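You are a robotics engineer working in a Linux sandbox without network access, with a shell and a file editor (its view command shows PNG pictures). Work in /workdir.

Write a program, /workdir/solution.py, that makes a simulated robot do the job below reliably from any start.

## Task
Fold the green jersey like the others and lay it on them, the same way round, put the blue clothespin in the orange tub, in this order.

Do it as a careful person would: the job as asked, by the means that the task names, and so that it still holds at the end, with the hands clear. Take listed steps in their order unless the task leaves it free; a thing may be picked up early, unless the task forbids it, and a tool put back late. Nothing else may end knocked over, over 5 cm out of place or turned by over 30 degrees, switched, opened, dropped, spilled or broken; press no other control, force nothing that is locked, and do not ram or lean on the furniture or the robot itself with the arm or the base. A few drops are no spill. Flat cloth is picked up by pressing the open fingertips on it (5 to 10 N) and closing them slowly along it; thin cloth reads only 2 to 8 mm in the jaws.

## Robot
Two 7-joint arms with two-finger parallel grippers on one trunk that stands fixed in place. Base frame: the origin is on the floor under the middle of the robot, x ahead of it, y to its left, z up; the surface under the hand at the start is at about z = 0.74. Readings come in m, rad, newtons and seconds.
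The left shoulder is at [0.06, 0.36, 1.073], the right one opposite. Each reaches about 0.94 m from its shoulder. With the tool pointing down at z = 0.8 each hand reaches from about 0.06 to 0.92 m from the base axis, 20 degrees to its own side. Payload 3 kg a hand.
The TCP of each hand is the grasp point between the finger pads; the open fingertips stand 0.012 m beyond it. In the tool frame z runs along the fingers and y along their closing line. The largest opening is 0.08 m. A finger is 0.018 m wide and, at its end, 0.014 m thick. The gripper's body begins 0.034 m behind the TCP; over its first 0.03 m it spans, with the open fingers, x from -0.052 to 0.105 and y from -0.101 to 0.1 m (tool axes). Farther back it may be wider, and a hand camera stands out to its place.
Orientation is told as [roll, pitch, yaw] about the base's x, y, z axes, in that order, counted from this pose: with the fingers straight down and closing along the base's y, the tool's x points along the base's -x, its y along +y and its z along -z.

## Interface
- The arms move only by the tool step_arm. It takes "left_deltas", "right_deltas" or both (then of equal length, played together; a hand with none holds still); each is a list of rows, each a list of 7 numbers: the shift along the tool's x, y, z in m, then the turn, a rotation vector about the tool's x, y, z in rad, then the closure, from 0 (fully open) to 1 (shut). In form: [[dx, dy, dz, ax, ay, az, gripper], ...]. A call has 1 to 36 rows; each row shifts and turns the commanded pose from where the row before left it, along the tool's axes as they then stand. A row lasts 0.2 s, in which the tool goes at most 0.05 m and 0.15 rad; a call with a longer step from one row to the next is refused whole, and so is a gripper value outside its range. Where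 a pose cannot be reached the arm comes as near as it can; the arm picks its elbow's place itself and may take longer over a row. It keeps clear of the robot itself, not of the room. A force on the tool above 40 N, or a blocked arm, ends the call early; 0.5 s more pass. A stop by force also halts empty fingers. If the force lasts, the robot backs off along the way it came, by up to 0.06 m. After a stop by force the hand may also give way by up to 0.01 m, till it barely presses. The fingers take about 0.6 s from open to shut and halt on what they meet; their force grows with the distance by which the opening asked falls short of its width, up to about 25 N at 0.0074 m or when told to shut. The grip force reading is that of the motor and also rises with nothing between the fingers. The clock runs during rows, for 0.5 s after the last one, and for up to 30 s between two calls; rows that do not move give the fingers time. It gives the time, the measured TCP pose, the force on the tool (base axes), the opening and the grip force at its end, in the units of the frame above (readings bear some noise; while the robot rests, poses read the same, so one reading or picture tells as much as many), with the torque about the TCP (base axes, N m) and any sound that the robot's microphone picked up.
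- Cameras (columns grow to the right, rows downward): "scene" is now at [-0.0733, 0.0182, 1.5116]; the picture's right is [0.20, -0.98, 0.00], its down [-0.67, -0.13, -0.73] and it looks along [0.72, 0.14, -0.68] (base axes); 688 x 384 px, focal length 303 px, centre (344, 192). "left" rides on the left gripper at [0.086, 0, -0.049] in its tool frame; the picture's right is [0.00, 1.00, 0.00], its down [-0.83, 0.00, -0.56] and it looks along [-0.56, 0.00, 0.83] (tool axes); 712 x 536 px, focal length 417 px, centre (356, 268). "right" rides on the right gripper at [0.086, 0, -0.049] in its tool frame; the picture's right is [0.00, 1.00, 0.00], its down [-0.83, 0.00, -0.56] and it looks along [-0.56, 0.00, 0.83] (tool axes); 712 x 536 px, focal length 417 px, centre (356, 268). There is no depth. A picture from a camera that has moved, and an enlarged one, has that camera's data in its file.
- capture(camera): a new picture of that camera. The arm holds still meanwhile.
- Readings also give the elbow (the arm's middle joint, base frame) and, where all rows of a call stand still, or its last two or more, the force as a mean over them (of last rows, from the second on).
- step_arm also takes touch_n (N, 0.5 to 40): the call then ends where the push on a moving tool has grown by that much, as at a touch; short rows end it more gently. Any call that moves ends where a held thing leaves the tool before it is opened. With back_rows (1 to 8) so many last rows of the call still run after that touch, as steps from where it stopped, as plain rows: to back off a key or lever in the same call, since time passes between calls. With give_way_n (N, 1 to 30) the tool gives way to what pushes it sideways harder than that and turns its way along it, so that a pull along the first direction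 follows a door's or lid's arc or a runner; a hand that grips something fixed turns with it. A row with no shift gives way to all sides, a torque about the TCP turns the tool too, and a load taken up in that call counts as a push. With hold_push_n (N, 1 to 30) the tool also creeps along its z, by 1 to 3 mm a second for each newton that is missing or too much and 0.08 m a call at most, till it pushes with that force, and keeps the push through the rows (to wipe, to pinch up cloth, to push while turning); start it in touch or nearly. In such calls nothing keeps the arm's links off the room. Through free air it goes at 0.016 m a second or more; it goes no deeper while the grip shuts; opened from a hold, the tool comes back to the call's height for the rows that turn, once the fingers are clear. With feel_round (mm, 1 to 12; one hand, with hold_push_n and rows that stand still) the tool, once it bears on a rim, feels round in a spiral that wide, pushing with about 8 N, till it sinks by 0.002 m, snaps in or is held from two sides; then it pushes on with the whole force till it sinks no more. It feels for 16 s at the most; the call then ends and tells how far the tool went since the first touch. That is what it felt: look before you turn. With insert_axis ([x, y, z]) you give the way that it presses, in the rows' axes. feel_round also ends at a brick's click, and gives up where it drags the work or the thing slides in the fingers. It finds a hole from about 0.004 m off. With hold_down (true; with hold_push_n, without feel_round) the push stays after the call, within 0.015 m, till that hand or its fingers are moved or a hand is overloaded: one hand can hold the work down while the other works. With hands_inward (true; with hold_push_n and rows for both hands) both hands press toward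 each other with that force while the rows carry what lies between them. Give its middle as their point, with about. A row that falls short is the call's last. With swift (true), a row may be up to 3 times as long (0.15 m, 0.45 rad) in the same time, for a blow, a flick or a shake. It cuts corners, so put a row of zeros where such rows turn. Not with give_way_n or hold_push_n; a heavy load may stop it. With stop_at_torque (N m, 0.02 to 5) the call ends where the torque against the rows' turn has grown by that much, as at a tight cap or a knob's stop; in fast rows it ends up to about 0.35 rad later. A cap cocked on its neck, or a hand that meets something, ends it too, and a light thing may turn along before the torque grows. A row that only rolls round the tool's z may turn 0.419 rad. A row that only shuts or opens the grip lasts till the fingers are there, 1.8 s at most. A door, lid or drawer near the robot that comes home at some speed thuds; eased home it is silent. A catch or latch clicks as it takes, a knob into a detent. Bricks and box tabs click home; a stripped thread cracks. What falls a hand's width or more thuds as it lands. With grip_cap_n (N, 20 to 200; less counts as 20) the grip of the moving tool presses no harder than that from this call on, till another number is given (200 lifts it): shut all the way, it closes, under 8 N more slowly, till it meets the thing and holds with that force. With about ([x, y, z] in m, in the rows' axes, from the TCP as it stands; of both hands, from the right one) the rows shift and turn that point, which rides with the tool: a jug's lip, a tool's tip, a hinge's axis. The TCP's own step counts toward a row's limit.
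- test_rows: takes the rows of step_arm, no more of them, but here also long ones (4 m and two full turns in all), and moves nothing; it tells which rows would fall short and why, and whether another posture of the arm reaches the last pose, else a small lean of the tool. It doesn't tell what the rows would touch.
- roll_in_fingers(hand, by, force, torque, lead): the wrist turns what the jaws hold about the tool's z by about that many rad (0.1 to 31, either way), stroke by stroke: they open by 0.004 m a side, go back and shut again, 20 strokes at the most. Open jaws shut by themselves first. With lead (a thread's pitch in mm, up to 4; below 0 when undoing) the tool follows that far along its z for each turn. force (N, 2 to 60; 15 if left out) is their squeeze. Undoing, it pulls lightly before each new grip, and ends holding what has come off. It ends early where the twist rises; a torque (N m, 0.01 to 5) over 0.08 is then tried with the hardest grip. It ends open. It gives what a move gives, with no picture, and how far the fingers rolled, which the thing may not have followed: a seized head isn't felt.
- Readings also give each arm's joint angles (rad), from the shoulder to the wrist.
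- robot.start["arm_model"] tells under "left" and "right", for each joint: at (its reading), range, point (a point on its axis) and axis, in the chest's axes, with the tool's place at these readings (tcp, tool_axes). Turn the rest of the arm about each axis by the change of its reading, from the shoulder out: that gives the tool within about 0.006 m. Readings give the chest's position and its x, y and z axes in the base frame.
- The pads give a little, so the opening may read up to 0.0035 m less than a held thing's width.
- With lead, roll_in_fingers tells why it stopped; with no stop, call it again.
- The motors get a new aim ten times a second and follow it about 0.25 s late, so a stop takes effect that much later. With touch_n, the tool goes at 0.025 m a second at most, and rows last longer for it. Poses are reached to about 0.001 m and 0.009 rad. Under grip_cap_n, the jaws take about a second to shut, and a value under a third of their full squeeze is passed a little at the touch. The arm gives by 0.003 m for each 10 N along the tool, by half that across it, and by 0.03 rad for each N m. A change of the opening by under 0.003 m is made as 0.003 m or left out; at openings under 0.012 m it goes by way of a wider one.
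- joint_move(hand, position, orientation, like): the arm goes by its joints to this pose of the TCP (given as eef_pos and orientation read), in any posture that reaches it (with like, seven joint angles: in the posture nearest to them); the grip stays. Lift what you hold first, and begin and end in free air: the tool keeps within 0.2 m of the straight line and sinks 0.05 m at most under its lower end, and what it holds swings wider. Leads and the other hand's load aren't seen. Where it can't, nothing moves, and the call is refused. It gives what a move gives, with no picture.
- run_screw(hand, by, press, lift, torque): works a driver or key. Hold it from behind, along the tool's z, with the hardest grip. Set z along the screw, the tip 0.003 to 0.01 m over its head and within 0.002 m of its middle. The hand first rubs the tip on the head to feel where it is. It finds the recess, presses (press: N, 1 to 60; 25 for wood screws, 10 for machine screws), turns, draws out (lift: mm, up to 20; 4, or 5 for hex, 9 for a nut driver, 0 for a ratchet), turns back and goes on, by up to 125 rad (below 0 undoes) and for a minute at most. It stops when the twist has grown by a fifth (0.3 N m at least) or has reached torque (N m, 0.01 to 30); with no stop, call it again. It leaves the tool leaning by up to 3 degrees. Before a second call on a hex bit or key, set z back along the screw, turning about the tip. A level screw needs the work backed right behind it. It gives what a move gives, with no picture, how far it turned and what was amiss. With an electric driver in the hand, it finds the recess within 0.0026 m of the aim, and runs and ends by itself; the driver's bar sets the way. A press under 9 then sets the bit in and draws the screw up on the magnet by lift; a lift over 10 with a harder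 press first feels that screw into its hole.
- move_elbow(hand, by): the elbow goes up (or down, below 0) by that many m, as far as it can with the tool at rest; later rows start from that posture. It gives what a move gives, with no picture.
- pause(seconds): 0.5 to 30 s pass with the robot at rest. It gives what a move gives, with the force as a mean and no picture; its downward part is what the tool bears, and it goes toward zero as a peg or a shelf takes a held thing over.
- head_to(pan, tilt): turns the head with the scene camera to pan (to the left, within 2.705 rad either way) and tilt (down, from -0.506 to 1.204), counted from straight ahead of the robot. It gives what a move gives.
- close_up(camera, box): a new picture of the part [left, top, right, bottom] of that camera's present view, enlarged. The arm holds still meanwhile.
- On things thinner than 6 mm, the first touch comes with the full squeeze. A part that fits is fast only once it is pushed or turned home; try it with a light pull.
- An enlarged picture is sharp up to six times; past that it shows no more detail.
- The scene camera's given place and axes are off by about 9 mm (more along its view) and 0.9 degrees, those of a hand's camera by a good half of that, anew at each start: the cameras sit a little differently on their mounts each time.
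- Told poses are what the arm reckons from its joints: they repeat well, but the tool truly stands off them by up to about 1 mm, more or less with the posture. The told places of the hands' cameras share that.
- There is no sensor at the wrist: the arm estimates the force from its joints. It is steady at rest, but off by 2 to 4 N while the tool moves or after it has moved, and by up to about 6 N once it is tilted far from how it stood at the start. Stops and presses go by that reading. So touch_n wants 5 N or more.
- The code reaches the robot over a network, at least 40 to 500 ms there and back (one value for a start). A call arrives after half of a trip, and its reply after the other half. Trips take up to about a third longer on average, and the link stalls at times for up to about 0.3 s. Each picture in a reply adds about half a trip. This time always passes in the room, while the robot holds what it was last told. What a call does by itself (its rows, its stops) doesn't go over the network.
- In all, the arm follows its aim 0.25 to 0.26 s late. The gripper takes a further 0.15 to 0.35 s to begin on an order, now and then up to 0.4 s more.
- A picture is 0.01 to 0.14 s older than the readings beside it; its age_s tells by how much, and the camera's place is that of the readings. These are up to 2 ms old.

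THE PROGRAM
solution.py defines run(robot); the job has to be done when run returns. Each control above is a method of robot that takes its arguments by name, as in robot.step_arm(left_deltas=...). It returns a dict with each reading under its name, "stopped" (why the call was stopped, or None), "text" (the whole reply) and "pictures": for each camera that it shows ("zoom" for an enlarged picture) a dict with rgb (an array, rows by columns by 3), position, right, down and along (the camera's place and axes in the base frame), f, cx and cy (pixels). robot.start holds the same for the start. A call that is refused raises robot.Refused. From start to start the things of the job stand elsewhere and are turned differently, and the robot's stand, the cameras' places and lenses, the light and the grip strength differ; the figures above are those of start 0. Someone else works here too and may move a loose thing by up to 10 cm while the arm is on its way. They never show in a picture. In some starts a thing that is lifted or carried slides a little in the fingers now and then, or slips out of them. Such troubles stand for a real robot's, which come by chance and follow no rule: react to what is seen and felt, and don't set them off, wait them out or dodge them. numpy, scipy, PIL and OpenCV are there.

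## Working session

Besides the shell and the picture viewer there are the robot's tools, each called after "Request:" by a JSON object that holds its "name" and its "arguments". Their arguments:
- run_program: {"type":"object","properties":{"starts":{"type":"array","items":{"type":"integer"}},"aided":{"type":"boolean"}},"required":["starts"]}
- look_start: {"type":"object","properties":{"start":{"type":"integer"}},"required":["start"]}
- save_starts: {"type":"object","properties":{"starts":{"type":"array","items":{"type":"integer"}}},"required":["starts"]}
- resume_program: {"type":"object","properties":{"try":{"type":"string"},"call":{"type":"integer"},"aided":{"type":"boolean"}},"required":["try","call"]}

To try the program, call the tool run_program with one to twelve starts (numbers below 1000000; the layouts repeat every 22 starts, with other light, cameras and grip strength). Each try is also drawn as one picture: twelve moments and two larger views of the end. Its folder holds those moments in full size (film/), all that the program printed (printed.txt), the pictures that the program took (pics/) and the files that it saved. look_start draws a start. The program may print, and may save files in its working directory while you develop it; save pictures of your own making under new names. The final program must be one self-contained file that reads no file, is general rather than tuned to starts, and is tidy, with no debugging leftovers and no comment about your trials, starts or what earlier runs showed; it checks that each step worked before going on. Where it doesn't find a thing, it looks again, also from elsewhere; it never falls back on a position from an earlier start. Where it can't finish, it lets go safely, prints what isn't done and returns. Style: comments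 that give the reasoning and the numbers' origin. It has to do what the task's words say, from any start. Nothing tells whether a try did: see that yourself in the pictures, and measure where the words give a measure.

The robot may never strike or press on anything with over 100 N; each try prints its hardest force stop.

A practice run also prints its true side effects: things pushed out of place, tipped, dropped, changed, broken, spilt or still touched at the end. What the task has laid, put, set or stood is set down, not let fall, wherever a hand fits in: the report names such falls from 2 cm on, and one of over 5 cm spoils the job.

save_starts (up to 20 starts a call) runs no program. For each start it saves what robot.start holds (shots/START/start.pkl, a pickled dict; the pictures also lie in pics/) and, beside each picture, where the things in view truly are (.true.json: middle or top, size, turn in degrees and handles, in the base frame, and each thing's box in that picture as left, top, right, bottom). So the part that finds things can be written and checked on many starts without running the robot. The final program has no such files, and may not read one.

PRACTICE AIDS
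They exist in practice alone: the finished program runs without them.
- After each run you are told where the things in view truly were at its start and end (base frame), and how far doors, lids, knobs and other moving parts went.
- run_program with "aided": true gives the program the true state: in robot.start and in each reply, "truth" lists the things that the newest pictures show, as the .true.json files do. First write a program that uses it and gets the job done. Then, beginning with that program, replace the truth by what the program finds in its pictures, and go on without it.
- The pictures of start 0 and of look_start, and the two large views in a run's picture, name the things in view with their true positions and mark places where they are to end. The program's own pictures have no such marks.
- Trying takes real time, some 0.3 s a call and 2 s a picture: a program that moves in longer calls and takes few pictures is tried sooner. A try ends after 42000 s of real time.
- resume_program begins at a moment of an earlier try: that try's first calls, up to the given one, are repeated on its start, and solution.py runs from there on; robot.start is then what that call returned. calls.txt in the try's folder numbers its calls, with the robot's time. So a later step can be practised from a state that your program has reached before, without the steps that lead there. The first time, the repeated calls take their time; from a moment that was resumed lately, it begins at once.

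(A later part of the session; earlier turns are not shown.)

```bash
cd /workdir; cat src/b_job.py | head -420
```

```text
# ---------------------------------------------------------------------------- the job

# The small things: colour, size, top, and how they are gripped (height of the TCP, opening,
# least reading when held). The tub is taken by a long wall, above the pin that lies in it.
Kind = namedtuple('Kind', 'name colour size top grip_z opening least')
TUB = Kind('the orange tub', 'orange', TUB_SIZE, TUB_TOP, TUB_TOP - 0.002, 0.036, 0.0015)
PIN = Kind('the blue clothespin', 'blue', PIN_SIZE, PIN_TOP, TABLE + 0.016, 0.045, 0.008)

FLAT_LENGTH = COLLAR[1]
ACROSS = {'left': -90, 'right': 90}     # jaws close along x, with the cameras on the outside
HANG = np.array([0.66, 0.04, 1.48])     # the jersey, 0.56 m from tip to tip, hangs clear of all


class Job:
    def __init__(self, robot):
        self.robot, self.arms = robot, Arms(robot)
        self.pan = robot.start['head pan, tilt'][0]
        self.scene_error = np.zeros(2)  # of the scene camera, in parts of its focal length
        self.seen = {}                  # kind: where it was seen last
        self.tub_home = None            # set while the tub stands aside
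        self.heap = self.pile = None

    # ------------------------------------------------------------------------ finding things

    def scene(self, box):
        picture = self.arms.picture('scene', box)
        picture['cx'] += picture['f'] * self.scene_error[0]
        picture['cy'] += picture['f'] * self.scene_error[1]
        return picture

    def overview(self, pan):
        self.robot.head_to(pan=float(pan), tilt=0.62)
        return self.scene([114, 62, 574, 322])

    def views(self):
        """Pictures of the whole table: from the head first, then from either hand."""
        self.arms.rest()
        for turn in (0, 0.4, -0.4):
            yield self.overview(self.pan + turn)
        for hand in HANDS:
            for y in (0.6, 0.2):
                yield self.arms.look(hand, np.array([0.7, y * SIDE[hand]]), ACROSS[hand])
            self.arms.rest([hand])

    def search(self, find, name, first=None):
        """What find makes of the first picture, or else of any other; and that picture."""
        for source in ([first] if first else [], self.views()):
            for picture in source:
                found = find(picture)
                if found is not None:
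                    return found, picture
        raise Setback(f'{name} was not found')

    def finder(self, kind, near, within):
        return lambda picture: find_thing(picture, kind.colour, kind.size, kind.top, near, within,
                                          self.pile)

    def locate_heap(self):
        def find(picture):
            found = outlines(footprint(picture, 'green', TABLE + 0.005, TABLE + 0.025))
            return found[0] if found and area(found[0]) > 0.01 else None
        self.heap = rectangle(self.search(find, 'the green jersey')[0])

    def locate_pile(self):
        """Looks at the pile from close by."""
        for _ in range(3):
            picture = self.arms.look('right', self.pile.origin, 90)
            pile = find_pile(picture)
            if pile is None:
                self.pile = self.search(find_pile, 'the pile')[0]
                continue
            moved, self.pile = distance(pile.origin, self.pile.origin), pile
            if moved < 0.04:
                return
        raise Setback('the pile was not seen clearly')

    def survey(self):
        self.locate_heap()
        self.pan = np.arctan2(self.heap.origin[1], self.heap.origin[0] + 0.07)
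        view = self.overview(self.pan)
        rough, seen_in = self.search(find_pile, 'the pile', view)
        self.pile = rough
        self.locate_pile()
        # The hand camera is the truer one, so the pile serves to set the scene camera right.
        error = (pixel(seen_in, [*rough.origin, PILE_TOP])
                 - pixel(seen_in, [*self.pile.origin, PILE_TOP])) / seen_in['f']
        if seen_in is view and np.linalg.norm(error) < 0.045:
            self.scene_error = error
            view['cx'] += view['f'] * error[0]
            view['cy'] += view['f'] * error[1]
        x, y = self.heap.origin[0], self.pile.origin[1]
        self.front = self.search(lambda picture: table_edge(picture, (x - 0.08, y + 0.15), 0, -1),
                                 "the table's front edge",
                                 self.arms.look('right', np.array([x - 0.15, y]), 90))[0]
        self.ends = [self.search(lambda picture: table_edge(
            picture, self.heap.origin + [0.1, 0.2 * way], 1, way), "the table's end", view)[0]
                     for way in (-1, 1)]
        for kind in (TUB, PIN):
            self.seen[kind] = self.search(self.finder(kind, self.heap.origin, 0.7), kind.name,
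                                          view)[0]
        # The hands reach equally well with the hem at y = -0.24. It moves right, as far as the
        # left hand allows, to leave the tub room on the table; and it keeps clear of the pile.
        self.hem = max(np.clip(self.ends[1] - 0.66, -0.34, -0.24),
                       self.pile.corners()[:, 1].max() + 0.025)
        self.arms.rest(['right'])

    # ------------------------------------------------------------------------ tub and pin

    @staticmethod
    def grip_on(kind, thing, hand):
        """Where and in which posture this hand grips the thing; None where it is too far."""
        spot = thing.origin
        if kind is TUB:
            walls = thing.world([[side * (TUB_SIZE[1] - TUB_WALL) / 2, 0] for side in (-1, 1)])
            spot = walls[np.argmin(distance(walls, SHOULDER[hand][:2]))]
        at = np.r_[spot, kind.grip_z]
        pose = reaching(hand, at, wrap(thing.yaw, bearing(hand, at), 180))
        if np.hypot(*pose[1:]) > 10:
            pose = gripping(hand, at, thing.yaw, 45) if kind is PIN else None
        return None if pose is None else (at, pose)

    def hand_for(self, thing):
        return min(HANDS, key=lambda hand: distance(thing.origin, SHOULDER[hand][:2]))

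    def inspect(self, kind, hand):
        """Looks at the thing from just above, till it lies where it was thought to lie."""
        for _ in range(4):
            guess = self.seen[kind]
            yaw = wrap(guess.yaw, bearing(hand, guess.origin), 180)
            picture = self.arms.look(hand, guess.origin, yaw, 0.2 if kind is TUB else 0.16)
            thing = self.finder(kind, guess.origin, 0.15)(picture)
            self.seen[kind] = thing or self.search(self.finder(kind, guess.origin, 0.4),
                                                   kind.name)[0]
            if thing and distance(thing.origin, guess.origin) < 0.02:
                return picture
        raise Setback(f'{kind.name} was not seen clearly')

    def take(self, kind, hand):
        """Grips the thing gently; gives the place of the grip."""
        for _ in range(3):
            self.inspect(kind, hand)
            grip = self.grip_on(kind, self.seen[kind], hand)
            if grip is None:
                raise Setback(f'{kind.name} is out of reach')
            at, pose = grip
            self.arms.move({hand: [To(at + [0, 0, 0.04], pose, kind.opening)]}, grip_cap_n=20)
            if not self.arms.move({hand: [To(at, rows=4)]}, touch_n=10):
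                self.arms.move({hand: [To(gap=0)]})
                if self.arms.gap(hand) > kind.least:
                    return at
            self.arms.release([hand], kind.opening)
        raise Setback(f'{kind.name} could not be gripped')

    def carry(self, kind, hand, goal):
        """Takes the thing and sets it down with its middle at the goal. It is carried just clear
        of the table, or of what lies in the way, so that a slip does no harm."""
        for _ in range(3):
            at = self.take(kind, hand)
            thing = self.seen[kind]
            way = polyline([thing.origin, goal])
            others = [(self.heap, HEAP_TOP), (self.pile, PILE_TOP + 0.03)]
            others += [(seen, other.top) for other, seen in self.seen.items() if other is not kind]
            lift = 0.006 + max([0] + [top - TABLE + 0.01 for other, top in others if other and
                                      other.clearance(way).min() < kind.size[0] / 2 + 0.025])
            end = at + [*(goal - thing.origin), 0]
            try:
                self.arms.move({hand: [To(at + [0, 0, lift], rows=2),
                                       To(end + [0, 0, lift], rows=2 + len(way) // 8),
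                                       To(end + [0, 0, 0.006]), To(end, rows=2)]})
            except Setback:
                self.seen[kind] = Frame(thing.origin + (self.arms.at(hand) - at)[:2], thing.yaw,
                                        thing.size)
                self.let_go()
                continue
            self.arms.release([hand], kind.opening)
            self.seen[kind] = Frame(goal, thing.yaw, thing.size)
            self.inspect(kind, hand)
            if distance(self.seen[kind].origin, goal) < 0.02:
                return
        raise Setback(f'{kind.name} could not be moved')

    def parking(self, kind):
        """A hand and a near place for a thing that is off the folding ground and off the way to
        the pile; None if it lies clear already."""
        thing = self.seen[kind]
        reach = np.ptp(thing.corners(), axis=0) / 2
        way = cKDTree(polyline([(self.front + 0.2, self.hem), self.pile.origin]))

        def room(spots):
            beside = np.maximum(self.hem - 0.1 - spots[:, 1], spots[:, 1] - self.hem - FLAT_LENGTH - 0.04)
            return np.min([beside, way.query(spots)[0] - 0.18, self.heap.clearance(spots) - 0.1],
                          axis=0) - reach[1]

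        if room(thing.origin[None])[0] > 0.03:
            return None
        spots = np.mgrid[self.front + reach[0] + 0.025:0.86:0.02,
                         self.ends[0] + 0.045:self.ends[1] - 0.045:0.005].reshape(2, -1).T
        free = room(spots) > 0
        for other, seen in self.seen.items():
            if other is not kind:       # with room for the open fingers beside either
                free &= seen.clearance(spots) > kind.size[0] / 2 + 0.04
        cost = distance(spots, thing.origin) - 3 * np.minimum(room(spots), 0.06)
        if kind is TUB:                 # at the front, to leave the pin a place behind it
            cost += 2 * spots[:, 0]
        for spot in spots[free][np.argsort(cost[free])]:
            for hand in sorted(HANDS, key=lambda hand: distance(spot, SHOULDER[hand][:2])):
                grip = distance(spot, SHOULDER[hand][:2]) < 0.78 and self.grip_on(kind, thing, hand)
                if grip and in_reach(hand, grip[0] + [*(spot - thing.origin), 0], grip[1]):
                    return hand, spot
        raise Setback(f'there is no room to put {kind.name} aside')

    def clear_table(self):
        """The jersey needs more room than there is between the pile and the tub."""
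        for kind in (TUB, PIN):
            plan = self.parking(kind)
            if plan:
                self.inspect(kind, plan[0])
                plan = self.parking(kind)
            if plan:
                if kind is TUB:
                    self.tub_home = plan[0], self.seen[TUB].origin
                self.carry(kind, *plan)
        self.arms.rest()
        for hand in HANDS:      # cloth wants the full grip again
            self.arms.move({hand: [To(self.arms.at(hand) + [0, 0, 0.005])]}, grip_cap_n=200)

    def return_tub(self):
        if self.tub_home:
            self.carry(TUB, *self.tub_home)
            self.tub_home = None

    def pin_into_tub(self):
        hand = self.hand_for(Frame((self.seen[TUB].origin + self.seen[PIN].origin) / 2, 0))
        for _ in range(3):
            # The pin goes lengthwise into the half of the tub that the other pin leaves free.
            picture = self.inspect(TUB, hand)
            tub = self.seen[TUB]
            if self.pin_is_in(picture):
                return
            yellow = tub.local(places(footprint(picture, 'yellow', PIN_TOP)))
            yellow = yellow[np.all(abs(yellow) < np.array(TUB_SIZE[::-1]) / 2 - TUB_WALL, axis=1)]
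            spot = tub.world([-0.011 * np.sign(yellow[:, 0].mean()) if len(yellow) else 0, 0])
            at = self.take(PIN, hand)
            pose = posture(wrap(tub.yaw, bearing(hand, spot), 180))
            over, floor = TUB_TOP + 0.035, PIN.grip_z + 0.004
            try:
                self.arms.move({hand: [To([*at[:2], over], rows=2), To([*spot, over], pose, rows=6),
                                       To([*spot, TUB_TOP + 0.022], rows=2)]})
                self.arms.move({hand: [To([*spot, floor], rows=8)]}, touch_n=5)
                if self.arms.at(hand)[2] > floor + 0.016:
                    raise Setback('the pin came down on the rim')
                self.arms.release([hand], self.arms.gap(hand) + 0.008)
            except Setback:
                if self.arms.holds(hand):
                    self.arms.move({hand: [To([*spot, over]), To([*at[:2], over]), To(at, rows=4)]})
                self.let_go()
        if not self.pin_is_in(self.inspect(TUB, hand)):
            raise Setback('the clothespin did not go into the tub')

    def pin_is_in(self, picture):
        blue = self.seen[TUB].local(places(footprint(picture, 'blue', PIN_TOP)))
        inside = np.all(abs(blue) < np.array(TUB_SIZE[::-1]) / 2 - TUB_WALL / 2, axis=1)
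        return inside.sum() * CELL ** 2 > 0.3 * np.prod(PIN_SIZE)

    def let_go(self):
        """Lowers what the hands still hold till it touches, opens them, and lifts them."""
        high, low = {}, {}
        for hand in filter(self.arms.holds, HANDS):
            x, y, z = self.arms.at(hand)
            x = max(x, self.front + 0.05)
            pose = reaching(hand, [x, y, TABLE], self.arms.pose(hand)[0])
            high[hand] = [To([x, y, z + 0.01]), To([x, y, min(z + 0.01, 0.86)], pose)]
            low[hand] = [To([x, y, TABLE + 0.016])]
        if high:
            with suppress(Setback, self.robot.Refused):
                self.arms.move(high)
                self.arms.move(low, touch_n=6)
        for hand in HANDS:
            with suppress(Setback, self.robot.Refused):
                self.arms.release([hand], 0.045)

    # ------------------------------------------------------------------------ unfolding

    def cloth(self, pictures, z=TABLE + 0.005):
        """The jersey's outline and print. Of two pictures, each serves for its own end."""
        mask = footprint(pictures[0], 'green', z)
        if len(pictures) == 2:
            middle = (pictures[0]['position'][1] + pictures[1]['position'][1]) / 2
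            column = int((MAP_CORNER[1] - middle) / CELL)
            mask[:, column:] = footprint(pictures[1], 'green', z)[:, column:]
        found = outlines(mask)
        if not found or area(found[0]) < 0.01:
            raise Setback('the jersey is not where it should be')
        return found[0], lettering(mask, found[0])

    def from_above(self, x, y, apart=0.24, z=TABLE + 0.005):
        ways = {}
        for hand in HANDS:
            at = [x, y + apart * SIDE[hand], 1.05]
            ways[hand] = [To(at, reaching(hand, at, ACROSS[hand]), OPEN)]
        self.arms.move(ways)
        return self.cloth([self.arms.picture(hand) for hand in HANDS], z)

    def take_tip(self):
        """The left hand pinches the jersey's leftmost tip. Where that is too far for it, the
        right hand draws the tip nearer first."""
        tip = self.heap.origin + [0, np.ptp(self.heap.corners()[:, 1]) / 2]
        hand = None
        for _ in range(6):
            last, hand = hand, 'left' if distance(tip, SHOULDER['left'][:2]) < 0.84 else 'right'
            if last not in (None, hand):
                self.arms.rest([last])
            yaw = -70 if hand == 'left' else -90
            outline = self.cloth([self.arms.look(hand, tip - [0, 0.02], yaw, 0.24)])[0]
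            outline = outline[outline[:, 0] > self.front + 0.03]
            guess, tip = tip, outline[outline[:, 1] > outline[:, 1].max() - 0.003].mean(axis=0)
            if distance(tip, guess) > 0.04:
                continue
            inward = angle(outline[distance(outline, tip) < 0.05].mean(axis=0) - tip)
            spot = tip + 0.017 * heading(inward)
            pose = gripping(hand, [*spot, TABLE + 0.011], inward, 75)
            self.arms.pinch({hand: (spot, pose)}, spot + heading(inward), 0.045, 0.001)
            if hand == 'left':
                return spot
            tip = np.array([min(spot[0], 0.7), spot[1] + 0.2])
            self.arms.move({hand: [To([*spot, 0.78]), To([*tip, 0.79], rows=6), To([*tip, 0.76])]})
            self.arms.release([hand])
        raise Setback('no tip of the jersey could be taken')

    def lowest_corner(self):
        """The lowest point of the hanging jersey. The right hand's camera tells its height and
        its x; the scene camera, square to that view, tells its y."""
        side = self.arms.picture('right')
        column, row = pixel(self.arms.picture('scene'), [*HANG[:2], 1.0])
        behind = self.scene([int(column) - 70, int(row) - 40, int(column) + 70, int(row) + 70])

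        def lowest(picture, axis, level):
            mask = cv2.morphologyEx(np.uint8(coloured(picture, 'green')), cv2.MORPH_OPEN,
                                    np.ones((3, 3)))
            points = sight(picture, np.argwhere(mask)[:, ::-1], axis, level)
            points = points[distance(points[:, :2], HANG[:2]) < 0.15]
            if len(points) < 300:
                raise Setback('the jersey does not hang from the hand')
            z = np.sort(points[:, 2])[10]
            return np.r_[points[points[:, 2] < z + 0.02, :2].mean(axis=0), z]

        y = lowest(behind, 0, lowest(side, 1, HANG[1])[0])[1]
        return lowest(side, 1, y)

    def take_diagonal(self):
        """Hangs the jersey by a tip and takes the corner that hangs lowest with the right hand.
        Gives the length of cloth between the hands."""
        spot = self.take_tip()
        self.robot.head_to(pan=0.0, tilt=0.6)
        level = posture(90, 75)
        self.arms.move({
            'left': [To([*spot, 0.85]), To([0.66, (spot[1] + HANG[1]) / 2, 1.1], posture(-40, 10)),
                     To(HANG, posture(-40, 50))],
            'right': [To(), To([0.58, -0.40, 1.14], posture(35, 15, 90)),
                      To([0.66, -0.26, 1.04], level, 0.065)]})
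        along = tool_axes(level)[:, 2]
        for _ in range(3):
            for back in (0.10, 0.0):
                # The pads close 0.02 m above the very tip, with the cloth well between them.
                at = self.lowest_corner() + [0, 0, 0.02] + (0.008 - back) * along
                if at[2] < 0.9:
                    raise Setback('the jersey hangs too low')
                self.arms.move({'right': [To(at, rows=3)] + ([] if back else [To(gap=0)])})
            if self.arms.holds('right'):
                return distance(self.arms.at('left'), self.arms.at('right'))
            self.arms.move({'right': [To(gap=0.065), To(at - 0.14 * along, rows=3)]})
        raise Setback('the hanging corner could not be caught')

    def sweep(self, ys, yaws, path):
        """Both hands, each at its own y, follow one path of (x, z, rows)."""
        ways = {hand: [] for hand in HANDS}
        for x, z, rows in path:
            for hand in HANDS:
                pose = reaching(hand, [x, ys[hand], z], yaws[hand])
                at = [x, ys[hand], max(z, TABLE + 0.012 + body_depth(pose))]
                ways[hand].append(To(at, pose, rows=rows))
        return ways

    def lay_away(self, ys, yaws, far):
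        """Lowers the hanging jersey in front of the table and draws it over the front edge, which
        smooths it; the side that faced the robot comes to lie on top."""
        near = self.front - 0.05
        self.arms.move(self.sweep(ys, yaws, [(near, 1.0, 4), (near + 0.09, 0.88, 4),
                                             (far - 0.1, 0.80, 6), (far, 0.768, 4)]))
        self.arms.release(HANDS)

    def spread(self):
        """From any heap to the jersey lying flat, held up by a shoulder and the hem corner below."""
        length = self.take_diagonal()
        if length < 0.46:       # from a cuff to the far hem corner is over 0.5 m
            raise Setback('the jersey was not taken by a tip')
        # Held by a cuff and the far hem corner, the jersey hangs doubled along that diagonal.
        # Laid toward the robot it shows its collar and the other shoulder.
        middle = np.clip(-0.04, self.hem + 0.235, self.hem + 0.27)
        ys = {hand: middle + SIDE[hand] * (length - 0.025) / 2 for hand in HANDS}
        slack = {hand: ys[hand] - 0.03 * SIDE[hand] for hand in HANDS}
        ways = self.sweep(slack, ACROSS, [(0.72, 1.14, 1)])
        near = 0.46 + 0.4 * (self.front - 0.51)
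        rest = self.sweep(ys, ACROSS, [(0.72, 1.14, 2), (near + 0.36, 1.07, 4),
                                       (near + 0.16, 0.86, 7), (near, 0.80, 5)])
        self.arms.move(ways)
        self.arms.move(rest)
        self.arms.move({'left': [To([self.front + 0.01, ys['left'] - 0.015, 0.79], rows=3),
                                 To(gap=0.03), To([self.front + 0.01, ys['left'], 0.86], rows=2),
                                 To([0.69, middle + 0.24, 1.05], posture(-90), OPEN)]})
        outline = self.cloth([self.arms.picture('left')])[0]
        guesses = []
        for yaw in (20, 45, 70):
            turn = Frame((0, 0), yaw)
            cuff = outline[np.argmax(outline @ turn.world((0.9, 0.44)))]
            guesses.append(Frame(cuff - turn.world(CUFF_TOP), yaw))
        shape = polyline([CUFF_LOW, CUFF_TOP, SEAM, COLLAR, NECK, mirrored(COLLAR)])
        jersey, share = match(shape, outline, guesses, self.front)
```

```bash
cd /workdir; sed -n 420,700p src/b_job.py
```

```text
        jersey, share = match(shape, outline, guesses, self.front)
        corner = self.arms.at('right')[:2]
        require(share > 0.75 and distance(jersey.world(HEM_CORNER), corner) < 0.15,
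                'the shoulder was not found')
        shoulder = outline[np.argmin(distance(outline, jersey.world(SHOULDER_HOLD)))]
        spot = shoulder - 0.018 * heading(jersey.yaw)
        pose = gripping('left', [*spot, TABLE + 0.011], jersey.yaw, 90)
        if pose is None:
            raise Setback('the shoulder is out of reach')
        pose[0] = wrap(pose[0], -130, 180)      # with the camera away from the other hand
        self.arms.pinch({'left': (spot, pose)}, jersey.origin)
        # The hand turns along with the jersey, so that the cloth is not twisted in its hold.
        self.hold_up({'left': np.clip(pose[0] + 90 - jersey.yaw, -125, -90), 'right': 90}, spot)

    def hold_up(self, yaws, spot):
        ys = {'left': self.hem + 0.40, 'right': self.hem + 0.015}
        ways = self.sweep(ys, yaws, [(self.front - 0.04, 1.2, 6), (self.front - 0.04, 1.2, 2)])
        ways['left'][0] = ways['left'][0]._replace(at=np.add(ways['left'][0].at, [0, -0.04, 0]))
        over = [0.62, ys['left'] - 0.085, 1.0]
        self.arms.move({
            'left': [To([*spot, 0.83], rows=2), To(over, reaching('left', over, yaws['left']))]
                    + ways['left'],
            'right': [To(), To([0.58, ys['right'] - 0.01, 1.0], posture(90))] + ways['right']})
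        self.lay_away(ys, yaws, max(0.845, self.front + 0.31))

    def flat_jersey(self):
        """The frame of the jersey (origin in the middle of the hem) lying flat, print up."""
        for _ in range(3):
            outline, white = self.from_above(0.69, self.hem + 0.235)
            shape = polyline([SEAM, COLLAR, NECK] + [mirrored(p) for p in
                             (COLLAR, SEAM, CUFF_TOP, CUFF_LOW, ARMPIT, HEM_CORNER)]
                             + [HEM_CORNER, ARMPIT])
            guess = Frame((outline[:, 0].max() - 0.18, outline[:, 1].min()), 90)
            jersey, share = match(shape, outline, [guess], self.front)
            if share < 0.6:
                break
            uv = jersey.local(outline)
            if share > 0.8 and len(white) > 500:
                return jersey, uv
            # Print down, or not smooth: turn it over by its near side.
            u = max(-0.155, self.front + 0.036 - jersey.origin[0])
            self.turn_over(jersey, uv, u, max(0.845, self.front + 0.31))
        raise Setback('the jersey did not come to lie flat')

    # ------------------------------------------------------------------------ folding

    def turn_over(self, jersey, uv, u, far):
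        """Pinches both ends of a lengthwise line, lifts, and lays the jersey down turned over. The
        strip on the near side of that line hangs down behind and ends folded on top."""
        low, high = crossings(uv, 0, u)
        spots = {'left': jersey.world((u, high - 0.022)), 'right': jersey.world((u, low + 0.021))}
        spots = self.arms.pinch({hand: (spots[hand], posture(ACROSS[hand] + jersey.yaw - 90))
                                 for hand in HANDS}, jersey.world((u, 0.24)))
        ys = {'right': self.hem + 0.02, 'left': self.hem + 0.02 + distance(*spots.values())}
        ways = self.sweep(ys, ACROSS, [(self.front - 0.01, 1.0, 5), (self.front - 0.04, 1.16, 4)])
        self.arms.move({hand: [To([*(spots[hand] - [0.02, 0]), 0.83], rows=3)] + ways[hand]
                        for hand in HANDS})
        self.lay_away(ys, ACROSS, far)

    def fold_far_side(self):
        jersey, uv = self.flat_jersey()
        self.turn_over(jersey, uv, -self.width / 2, max(0.86, self.front + 0.32))

    def fold_near_side(self):
        outline = self.from_above(0.69, self.hem + 0.235)[0]
        shape = polyline([COLLAR, NECK] + [mirrored(p) for p in
                         (COLLAR, SEAM, CUFF_TOP, CUFF_LOW, ARMPIT, HEM_CORNER)] + [(0.09, 0)])
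        guess = Frame((outline[:, 0].max() - self.width / 2, outline[:, 1].min()), 90)
        jersey, share = match(shape, outline, [guess], self.front)
        slope, offset = edge_line(jersey.local(outline), 1, 0.05, 0.41)
        require(share > 0.7 and abs(slope) < 0.08 and abs(offset + 0.46 * slope - self.width / 2) < 0.02,
                'the first side fold is crooked')
        # From here on u counts from the crease.
        crease = Frame(jersey.world((offset, 0)), jersey.yaw - np.degrees(slope))
        uv = crease.local(outline)
        corner = uv[np.argmin(uv.sum(axis=1))]
        u = max(uv[:, 0].min() + 0.022, self.front + 0.028 - crease.world((0, 0.33))[0])
        sleeve = np.array([u, np.mean(crossings(uv[uv[:, 1] > 0.2], 0, u))])
        holds = {'left': sleeve, 'right': corner + [0.014, 0.018]}
        spots = {hand: (crease.world(holds[hand]), posture(ACROSS[hand] + crease.yaw - 90))
                 for hand in HANDS}
        spots = self.arms.pinch(spots, crease.world((0, 0.3)))
        holds = {hand: crease.local(spots[hand]) for hand in HANDS}
        # The jersey is drawn toward the robot first, so that both hands can reach its far side;
        # and to the right, if the pile allows it and the right hand would not reach the collar.
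        x = self.front + 0.02 + self.width
        beside = polyline(self.pile.corners()[[0, 1, 2, 3, 0]])
        free = np.max(beside[beside[:, 0] < x + 0.03, 1], initial=-1) + 0.025
        drawn = Frame((x, min(crease.origin[1], max(free, -0.15))), 90)
        ways = {}
        for hand, (u, v) in holds.items():
            radius = -self.width - u
            way = [To([*crease.world((u - 0.01, v)), 0.77], rows=2),
                   To([*drawn.world((u, v)), 0.772], posture(ACROSS[hand]), rows=6)]
            for turn in np.radians([40, 75, 105, 135]):
                # Cloth in the jaws and in the bend shortens the flap by about 0.025 m.
                place = drawn.world((-self.width - (radius - 0.025 * turn / np.pi) * np.cos(turn), v))
                way.append(To([*place, 0.757 + max(0.025, 0.75 * radius * np.sin(turn))], rows=2))
            short, z = (0.022, 0.772) if hand == 'left' else (0.028, 0.765)
            ways[hand] = way + [To([*drawn.world((radius - self.width - short, v)), z], rows=2)]
        self.arms.move(ways)
        self.arms.release(HANDS, onward=(0.035, 0))

    def strip(self):
        """The frame of the jersey folded lengthwise (origin in the middle of the hem), and its
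        outline in that frame."""
        outline = self.from_above(self.front + 0.13, self.hem + 0.235, z=TABLE + 0.008)[0]
        rough = Frame((outline[:, 0].mean(), outline[:, 1].min()), 90)
        near, far = (np.array(edge_line(rough.local(outline), side, 0.05, 0.42)) for side in (-1, 1))
        slope, offset = (near + far) / 2
        strip = Frame(rough.world((offset, 0)), 90 - np.degrees(slope))
        uv = strip.local(outline)
        strip.origin = strip.world((0, np.median([crossings(uv, 0, u)[0] for u in
                                                  np.linspace(-0.07, 0.07, 9)])))
        uv = strip.local(outline)
        widths = np.polyval(far - near, [0.0, 0.45])
        require(abs(widths - self.width).max() < 0.028 and abs(uv[:, 1].max() - FLAT_LENGTH) < 0.03,
                'the second side fold is crooked')
        return strip, uv

    def take_shoulders(self, strip, uv):
        """Pinches both corners of the collar end. The hands are close together here: the right
        one comes in low from the robot's side and always stays under the left arm."""
        near, far = crossings(uv, 1, 0.41)
        spots = {hand: strip.world((u, crossings(uv, 0, u)[1] - 0.018))
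                 for hand, u in (('left', far - 0.019), ('right', near + 0.019))}
        for toward in strip.yaw - 90 + np.arange(15, 50, 5):
            poses = {'left': posture(strip.yaw - 270), 'right': posture(toward + 180, 36, toward)}
            if in_reach('right', [*spots['right'], TABLE + 0.012], poses['right']):
                break
        x, y = spots['right']
        self.arms.move({'left': [To([*spots['left'], 0.98], poses['left'], 0.04)],
                        'right': [To([x, -0.15, 0.93], posture(175), 0.04)]})
        self.arms.move({'right': [To([x - 0.01, y - 0.15, 0.80], posture(180, 30, -10)),
                                  To([x, y, 0.782], poses['right'])]})
        spots = self.arms.pinch({hand: (spots[hand], poses[hand]) for hand in HANDS},
                                strip.world((0, 0.3)), thick=0.001, above=0.025)
        return {hand: strip.local(spots[hand]) for hand in HANDS}, poses

    def fold_in_half(self):
        strip, uv = self.strip()
        holds, poses = self.take_shoulders(strip, uv)
        held, length = np.mean([v for _, v in holds.values()]), uv[:, 1].max()

        def through(path):
            ways = {hand: [] for hand in HANDS}
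            for v, z, rows in path:
                for hand, (u, own) in holds.items():
                    at = [*strip.world((u, v + own - held)), z]
                    pose = posture(strip.yaw + 90, 36, -10)
                    if hand == 'left':
                        pose = reaching(hand, at, poses[hand][0])
                    elif v > held - 0.05:
                        pose = poses[hand]
                    ways[hand].append(To(at, pose, rows=rows))
            self.arms.move(ways)

        # Lifting the collar end by 0.2 m draws the hem 0.1 m after it. It is drawn on till the
        # left hand can reach it, at y = -0.11.
        pull = max(0.0, -0.11 - strip.origin[1] - 0.10)
        hem = 0.10 + pull
        through([(held - 0.005, 0.80, 3), (held, 0.95, 6), (held + pull, 0.95, 1 + int(pull / 0.025)),
                 (hem + length / 2, 0.935, 5), (hem + 0.15, 0.905, 4)])
        hem = self.hem_under_hands(strip, hem)
        end = hem + length - held + 0.012
        through([(end + 0.05, 0.85, 4), (end + 0.012, 0.80, 3), (end, 0.775, 3)])
        self.arms.release(HANDS, onward=-0.03 * heading(strip.yaw))
        x, y = strip.world((0, hem + length / 4))
        self.arms.move({'right': [To(self.arms.at('right') - [0.03, 0.1, 0], posture(175, 22, -40)),
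                                  To([x - 0.03, y - 0.3, 1.0], posture(150))],
                        'left': [To(), To([self.arms.at('left')[0], y + 0.05, 0.98])]})
        return self.bundle(x, y, strip.yaw - 180)

    def hem_under_hands(self, strip, expected):
        mask = footprint(self.arms.picture('right'), 'green', TABLE + 0.006)
        uv = strip.local(places(mask))
        uv = uv[(abs(uv[:, 0]) < 0.07) & (abs(uv[:, 1] - expected) < 0.07)]
        if len(uv) < 200:
            return expected
        return np.median([crossings(uv, 0, u)[0] for u in np.linspace(-0.06, 0.03, 9)])

    def bundle(self, x, y, yaw):
        """The rectangle of the folded jersey on the table, with v toward its collar."""
        outline = self.from_above(x, y, 0.2, TABLE + 0.012)[0]
        bundle = squared(outline, yaw)
        require(abs(bundle.size - self.pile.size).max() < 0.04,
                'the jersey is not folded to the size of the others')
        return bundle

    # ------------------------------------------------------------------------ onto the pile

    def slide_onto_pile(self, bundle, rise=0.085, advance=0.0):
        """Draws the bundle by its right side, first round on the table and then up onto the pile.

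        Drawn at one point, it turns about a pivot beyond its middle and then trails straight
        behind the hand. The point is chosen so that it trails the same way round as the pile.
        """
        self.locate_pile()
        pile, hold = self.pile, np.array([bundle.size[0] / 2 - 0.016, 0.0])
        for _ in range(4):
            # A plate's centre of percussion: its squared radius of gyration over the arm.
            pivot = -hold * np.sum(bundle.size ** 2) / 12 / np.sum(hold ** 2)
            way = pile.local(pile.origin + pile.world(pivot) - bundle.world(pivot))
            hold[1] = np.clip(hold[0] * way[1] / way[0], -0.08, 0.08)
        turn = wrap(pile.yaw - bundle.yaw)
        spot = bundle.world(hold)
        end = np.r_[pile.world(hold - [0.008, 0]), PILE_TOP + 0.017]
        last = gripping('right', end, pile.yaw, 40, upright=6)
        if last is None:
            raise Setback('the pile is out of reach')
        first = within_turn('right', spot, wrap(bundle.yaw, last[0] - turn, 180))
        self.arms.move({'right': [To([*spot, 0.93], posture(first), 0.045)]})
        self.arms.pinch({'right': (spot, posture(first))}, bundle.origin, 0.045, 0.004, 0.002)

        arm, start = distance(hold, pivot), angle(spot - bundle.world(pivot))
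        centre, path = bundle.world(pivot), []
        steps = int(abs(turn) / 8) + 1
        for part in np.linspace(0, 1, steps + 1)[1:]:
            centre = centre + advance / steps * heading(start + part * turn)
            path.append((centre + arm * heading(start + part * turn), part))
        path += [(xy, 1.0) for xy in polyline([path[-1][0], end[:2]], 0.025)[1:]]
        ways = []
        for xy, part in path:
            # High enough for the drooping corners while they cross the pile's side, low after.
            inside = pile.local(xy)[0] + pile.size[0] / 2
            z = np.interp(inside, [-0.11, -0.02, 0.06, 0.16, 0.19],
                          [TABLE + 0.024, TABLE + rise, TABLE + rise, end[2] + 0.008, end[2]])
            near = np.clip(1 - distance(xy, end[:2]) / 0.3, 0, 1) ** 0.3
            pose = np.r_[within_turn('right', xy, first + part * (last[0] - first)), near * last[1:]]
            ways.append(To([*xy, z], pose))
        self.draw([To([*spot, TABLE + 0.022], rows=2)] + ways + [To(end, last)], steps)
        self.arms.move({'right': [To(gap=0.04), To(end + [0, 0, 0.07], rows=3)]})

    def draw(self, ways, steps):
        self.arms.move({'right': ways})

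    def check_on_pile(self):
        picture = self.arms.look('right', self.pile.origin, 90)
        laid = squared(self.cloth([picture], PILE_TOP + 0.012)[0], self.pile.yaw)
        return laid

    def fold_and_lay(self):
        self.width = self.pile.size[0] + 0.004
        self.spread()
        self.fold_far_side()
        self.fold_near_side()
        self.slide_onto_pile(self.fold_in_half())
        self.check_on_pile()
        self.heap = None


def run(robot):
    job = Job(robot)
    steps = [('find the things', job.survey), ('make room', job.clear_table),
             ('fold the jersey and lay it on the pile', job.fold_and_lay),
             ('put the tub back', job.return_tub), ('put the clothespin in the tub', job.pin_into_tub)]
    for number, (name, step) in enumerate(steps):
        try:
            step()
        except (Setback, robot.Refused) as trouble:
            print(f'Not done: {"; ".join(name for name, _ in steps[number:])} ({trouble}).')
            job.let_go()
            break
    job.arms.rest()
```

```bash
cd /workdir; cat src/e_var.py src/c_dev.py; cat tools/sum.sh tools/mont.py; ls runs | tail -14; ls runs/014_start74 runs/014_start74/pics
```

```text
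# ---- variants
_require = require
def require(ok, msg):
    if 'fold' in msg and not ok: log('SOFT', msg)
    else: _require(ok, msg)
if 'log' not in globals(): log = print
#     kind, rise, lean / depth
VAR = {3: ('side', 0.10, 0), 19: ('side', 0.13, 0), 9: ('side', 0.16, 0), 0: ('side', 0.20, 0), 7: ('side', 0.13, 25), 8: ('side', 0.16, 0),
       17: ('side', 0.085, 0), 2: ('side', 0.12, 0), 18: ('hang', 'side', 0.016), 4: ('hang', 'side', 0.028), 16: ('hang', 'crease', 0.016), 6: ('hang', 'crease', 0.028)}.get(START % 22, ('side', 0.13, 0))
def snap(self, left=True):
    xy = self.arms.at('right')[:2] + [0, 0.05]
    self.robot.head_to(pan=float(np.arctan2(xy[1], xy[0] + 0.07)), tilt=0.68)
    self.arms.picture('scene', [224, 122, 464, 262])
def side_view(self):
    at = np.array([0.44, max(-0.12, self.pile.origin[1] + 0.42), 0.90])
    way = angle(self.pile.world((-0.1, 0)) - at[:2])
    with suppress(Setback): self.arms.move({'left': [To([0.5, 0.25, 1.0], posture(way), OPEN), To(at, posture(way, 12))]})
def shots(self):
    snap(self); self.arms.picture('left')
def slide(self, bundle, rise, back):
    self.arms.rest(['left']); self.locate_pile()
    pile, hold = self.pile, np.array([bundle.size[0] / 2 - 0.016, 0.0])
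    for _ in range(4):
        pivot = -hold * np.sum(bundle.size ** 2) / 12 / np.sum(hold ** 2)
        way = pile.local(pile.origin + pile.world(pivot) - bundle.world(pivot))
        hold[1] = np.clip(hold[0] * way[1] / way[0], -0.08, 0.08)
    turn = wrap(pile.yaw - bundle.yaw); spot = bundle.world(hold)
    log('   hold', hold, 'turn', turn)
    end = np.r_[pile.world(hold - [0.004, 0]), PILE_TOP + 0.02]
    last = gripping('right', end, pile.yaw, 40, upright=6)
    first = within_turn('right', spot, wrap(bundle.yaw, last[0] - turn, 180))
    self.arms.move({'right': [To([*spot, 0.93], posture(first), 0.045)]})
    self.arms.pinch({'right': (spot, posture(first))}, bundle.origin, 0.045, 0.004, 0.002)
    arm, start = distance(hold, pivot), angle(spot - bundle.world(pivot))
    centre, path = bundle.world(pivot), []
    steps = int(abs(turn) / 8) + 1
    advance = np.clip(distance(pile.origin, bundle.origin) - 0.36, 0, 0.08)
    for part in np.linspace(0, 1, steps + 1)[1:]:
        centre = centre + advance / steps * heading(start + part * turn)
        path.append((centre + arm * heading(start + part * turn), part))
    path += [(xy, 1.0) for xy in polyline([path[-1][0], end[:2]], 0.02)[1:]]
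    ways, ins = [To([*spot, TABLE + 0.022], rows=2)], [-1]
    for xy, part in path:
        inside = pile.local(xy)[0] + pile.size[0] / 2
        z = np.interp(inside, [-0.13, -0.03, 0.05, 0.17, 0.185], [TABLE + 0.024, TABLE + rise, TABLE + rise, end[2] + 0.012, end[2]])
        near = np.clip(1 - distance(xy, end[:2]) / 0.3, 0, 1) ** 0.3
        pose = np.r_[within_turn('right', xy, first + part * (last[0] - first)), near * last[1:]]
        pose[1:] += back * np.clip((z - TABLE - 0.024) / 0.03, 0, 1) * heading(pile.yaw + 90)
        if not in_reach('right', [*xy, z], pose): pose = reaching('right', [*xy, z], pose[0])
        ways.append(To([*xy, z], pose)); ins.append(inside if part == 1 else -1)
    cuts = sorted({0, len(ways)} | {next(i for i, v in enumerate(ins) if v > d) + 1 for d in (-0.035, 0.04, 0.11)})
    for a, b in zip(cuts, cuts[1:]):
        self.arms.move({'right': ways[a:b]})
        if a == 0: side_view(self)
        shots(self)
    self.arms.release(['right'], 0.04, 0.025 * pile.axes[0])
def hang(self, bundle, edge, depth):
    self.arms.rest(['left']); self.locate_pile(); pile = self.pile
    k, out = (0, np.array([1.0, 0])) if edge == 'side' else (1, np.array([0, -1.0]))
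    W = bundle.size[k]; hold = out * (W / 2 - depth)
    spot = bundle.world(hold); turn = wrap(pile.yaw - bundle.yaw)
    last = pile.yaw + (90 if k else 0); first = last - turn
    log('   hold', hold, 'turn', turn, first, last)
    self.arms.move({'right': [To([*spot, 0.93], reaching('right', [*spot, 0.75], first), 0.045)]})
    self.arms.pinch({'right': (spot, reaching('right', [*spot, 0.75], first))}, bundle.origin, 2 * depth + 0.013, 0.004, 0.002)
    L = W - depth
    def to(xy, z, yaw, rows): return To([*xy, z], reaching('right', [*xy, z], yaw), rows=rows)
    top = PILE_TOP + L + 0.035
    self.arms.move({'right': [to(bundle.world(hold - out * 0.01), 0.80, first, 3), to(bundle.world(hold - out * 0.4 * L), 0.74 + 0.65 * L, first, 5),
                              to(bundle.world(hold - out * 0.7 * L), top, first, 5), to(pile.world(hold - out * (L - 0.01)), top, last, 16), To(rows=2)]})
    side_view(self); shots(self)
    self.arms.move({'right': [to(pile.world(hold - out * (L - 0.01)), PILE_TOP + L + 0.012, last, 2), to(pile.world(hold - out * 0.55 * L), PILE_TOP + 0.012 + 0.68 * L, last, 5)]})
    shots(self)
    self.arms.move({'right': [to(pile.world(hold - out * 0.03), PILE_TOP + 0.05, last, 6), to(pile.world(hold - out * 0.004), PILE_TOP + 0.02, last, 3)]})
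    shots(self)
    self.arms.release(['right'], 0.04 + depth / 2, 0.025 * (out @ pile.axes))
def _fold(self):
    self.width = self.pile.size[0] + 0.004
    log('PLAN', VAR, 'hem', self.hem, 'front', self.front, 'ends', np.array(self.ends), 'pile', self.pile)
    try:
        self.spread(); self.fold_far_side(); self.fold_near_side()
        bundle = self.fold_in_half()
        (slide if VAR[0] == 'side' else hang)(self, bundle, *VAR[1:])
        laid = self.check_on_pile(); shots(self)
        log('LAID', self.pile.local(laid.origin), wrap(laid.yaw - self.pile.yaw), laid.size, self.pile.size)
        log('PILE', [(k[7:11], t['centre'], t['yaw']) for k, t in getattr(self.robot, 'truth', {}).items() if 'folded' in k])
    except Setback:
        self.let_go()
    self.arms.rest()
    self.heap = None
Job.fold_and_lay = _fold


# ============================================================================ development only
import os, time, traceback, re
LOG = open('log.txt', 'w')
def log(*a):
    print(*[np.round(x, 3).tolist() if isinstance(x, (np.ndarray, float, np.floating)) else x for x in a], file=LOG, flush=True)
Frame.__repr__ = lambda s: f'F({s.origin[0]:.3f},{s.origin[1]:.3f} {s.yaw:.1f}' + ('' if s.size is None else f' {s.size[0]:.3f}x{s.size[1]:.3f}') + ')'
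class Spy:
    def __init__(s, r): s.r, s.start, s.Refused, s.n, s.truth = r, r.start, r.Refused, 0, {}; s.note(r.start)
    def note(s, r):
        for t in r.get('truth') or []: s.truth[t['name']] = t
    def __getattr__(s, name):
        def call(**k):
            t = time.time(); s.n += 1; r = getattr(s.r, name)(**k); s.note(r)
            who = [f.name for f in traceback.extract_stack() if f.name not in ('call', 'move', 'run', '<module>', 'wrapped', 'picture', '<lambda>', '<listcomp>')][-2:]
            msg = f'#{s.n} {"/".join(who)} {name if name != "step_arm" else ""} {k.get("camera", "")} real {time.time() - t:.0f} t {r.get("t")}'
            if name == 'step_arm':
                for h in HANDS:
                    if h + '_deltas' in k: msg += f' | {h[0]} n{len(k[h + "_deltas"])} {r[h + "_eef_pos"]} F{r[h + "_force"]} gap {r[h + "_finger_gap"]} q{np.round(r[h + "_joint angles"], 1).tolist()}'
                extra = [l[:230] for l in r['text'].split('\n') if l and not l.startswith(('t:', 'left_', 'right_', 'chest', 'head', 'left joints', 'right joints'))]
                if r['stopped'] or extra: msg += f' !! {r["stopped"]} {extra}'
            log(msg); return r
        return call
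def spied(owner, name, show=lambda r: r):
    f = getattr(owner, name) if owner else globals()[name]
    def wrapped(*a, **k):
        r = f(*a, **k); log('  ', name, show(r)); return r
    setattr(owner, name, wrapped) if owner else globals().__setitem__(name, wrapped)
for n in ('find_pile', 'find_thing', 'match', 'squared'): spied(None, n)
spied(None, 'table_edge', lambda r: r and round(r, 3))
spied(Job, 'parking'); spied(Job, 'hem_under_hands', lambda r: round(r, 3))
spied(Job, 'strip', lambda r: (r[0], [np.round(crossings(r[1], 1, v), 3).tolist() for v in (0.03, 0.24, 0.42)], round(r[1][:, 1].max(), 3)))
_low = Job.lowest_corner
def _lowest(self):
    r = _low(self); J = self.robot.truth.get('green soccer jersey')
    log('   lowest', r, 'true', min(J['own_corners'], key=lambda c: c[2]) if J else None); return r
Job.lowest_corner = _lowest
_cloth = Job.cloth; COUNT = [0]
def _save(self, pictures, z=TABLE + 0.005):
    img = redraw(pictures[0], np.ascontiguousarray(pictures[0]['rgb']), z)
    if len(pictures) == 2:
        c = int((MAP_CORNER[1] - (pictures[0]['position'][1] + pictures[1]['position'][1]) / 2) / CELL)
        img[:, c:] = redraw(pictures[1], np.ascontiguousarray(pictures[1]['rgb']), z)[:, c:]
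    who = [f.name for f in traceback.extract_stack() if f.name not in ('_save', 'from_above', 'wrapped')][-1]
    COUNT[0] += 1
    try: r = _cloth(self, pictures, z); y = (r[0][:, 1].min() + r[0][:, 1].max()) / 2
    except Setback: r = None; y = 0
    c = int(np.clip((MAP_CORNER[1] - y) / CELL - 150, 0, 700))
    cv2.imwrite(f'top{COUNT[0]:02d}_{who}.png', img[60:320, c:c + 300, ::-1])
    J = self.robot.truth.get('green soccer jersey')
    if J: log('   J', {k: J[k] for k in ('own_corners', 'neck', 'top_z', 'lies_open')})
    if r is None: raise Setback('the jersey is not where it should be')
    return r
Job.cloth = _save
_init = Setback.__init__
def _said(self, *a): log('SETBACK', *a); Exception.__init__(self, *a)
Setback.__init__ = _said
START = int(re.findall(r'\d+', os.getcwd())[-1])
_run = run
def run(robot):
    spy = Spy(robot)
    try: _run(spy)
    except Exception: log(traceback.format_exc()); raise
    log('end', {k: (t.get('centre'), t.get('yaw')) for k, t in spy.truth.items() if 'centre' in t})
#!/bin/sh
for d in $(ls -d runs/$1_start* | sort -t t -k3 -n); do s=${d##*start}; echo "== $s L$((s%22)) $(cat $d/printed.txt | head -3 | cut -c1-200)"; grep -h "^PLAN\|SETBACK\|SOFT\|^LAID\|^PILE\|   hold\|!! [^N]\|out of reach\|Traceback\|Error" $d/log.txt | grep -v "force on the tool changed" | sed 's/F\[[^]]*\]//g; s/q\[[^]]*\]//g; s/ends \[[^]]*\]//; s/front [0-9.]*//' | cut -c1-${2:-230}; done
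import sys,cv2,numpy as np
def mont(ims,cols,out,scale=1.0,labels=None):
    L=[]
    for i,im in enumerate(ims):
        if isinstance(im,str):
            lab=im[-28:]; im=cv2.imread(im)
        else: lab=''
        if labels: lab=labels[i]
        if im.ndim==2: im=cv2.cvtColor(im,cv2.COLOR_GRAY2BGR)
        im=cv2.resize(im,None,fx=scale,fy=scale,interpolation=cv2.INTER_AREA)
        cv2.putText(im,str(lab),(3,14),0,0.45,(0,0,0),3);cv2.putText(im,str(lab),(3,14),0,0.45,(0,255,255),1)
        L.append(im)
    h=max(i.shape[0] for i in L);w=max(i.shape[1] for i in L)
    rows=(len(L)+cols-1)//cols
    M=np.zeros((rows*h,cols*w,3),np.uint8)
    for i,im in enumerate(L):
        M[i//cols*h:i//cols*h+im.shape[0],i%cols*w:i%cols*w+im.shape[1]]=im
    cv2.imwrite(out,M)
if __name__=='__main__':
    mont(sys.argv[4:],int(sys.argv[2]),sys.argv[1],float(sys.argv[3]))
013_start7
013_start95
014_start271
014_start66
014_start68
014_start69
014_start70
014_start72
014_start74
014_start75
014_start82
014_start83
014_start84
014_start85
runs/014_start74:
calls.txt
film
film.png
log.txt
pics
printed.txt
solution.py
top01_take_tip.png
top02_take_tip.png
top03_spread.png
top04_flat_jersey.png
top05_fold_near_side.png
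top06_strip.png
top07_bundle.png
top08_check_on_pile.png

runs/014_start74/pics:
000_left.json
000_left.png
000_right.json
000_right.png
000_scene.json
000_scene.png
003_zoom.json
003_zoom.png
005_zoom.json
005_zoom.png
008_right.json
008_right.png
010_right.json
010_right.png
014_left.json
014_left.png
016_left.json
016_left.png
025_left.json
025_left.png
028_left.json
028_left.png
030_left.json
030_left.png
039_left.json
039_left.png
045_left.json
045_left.png
048_left.json
048_left.png
054_right.json
054_right.png
055_scene.json
055_scene.png
056_zoom.json
056_zoom.png
058_right.json
058_right.png
059_scene.json
059_scene.png
060_zoom.json
060_zoom.png
067_left.json
067_left.png
075_left.json
075_left.png
076_right.json
076_right.png
084_left.json
084_left.png
085_right.json
085_right.png
092_left.json
092_left.png
093_right.json
093_right.png
099_right.json
099_right.png
105_left.json
105_left.png
106_right.json
106_right.png
110_right.json
110_right.png
118_zoom.json
118_zoom.png
119_left.json
119_left.png
122_zoom.json
122_zoom.png
123_left.json
123_left.png
126_zoom.json
126_zoom.png
127_left.json
127_left.png
130_zoom.json
130_zoom.png
131_left.json
131_left.png
135_right.json
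135_right.png
137_zoom.json
137_zoom.png
138_left.json
138_left.png
141_left.json
141_left.png
149_left.json
149_left.png
151_left.json
151_left.png
153_left.json
153_left.png
163_left.json
163_left.png
```

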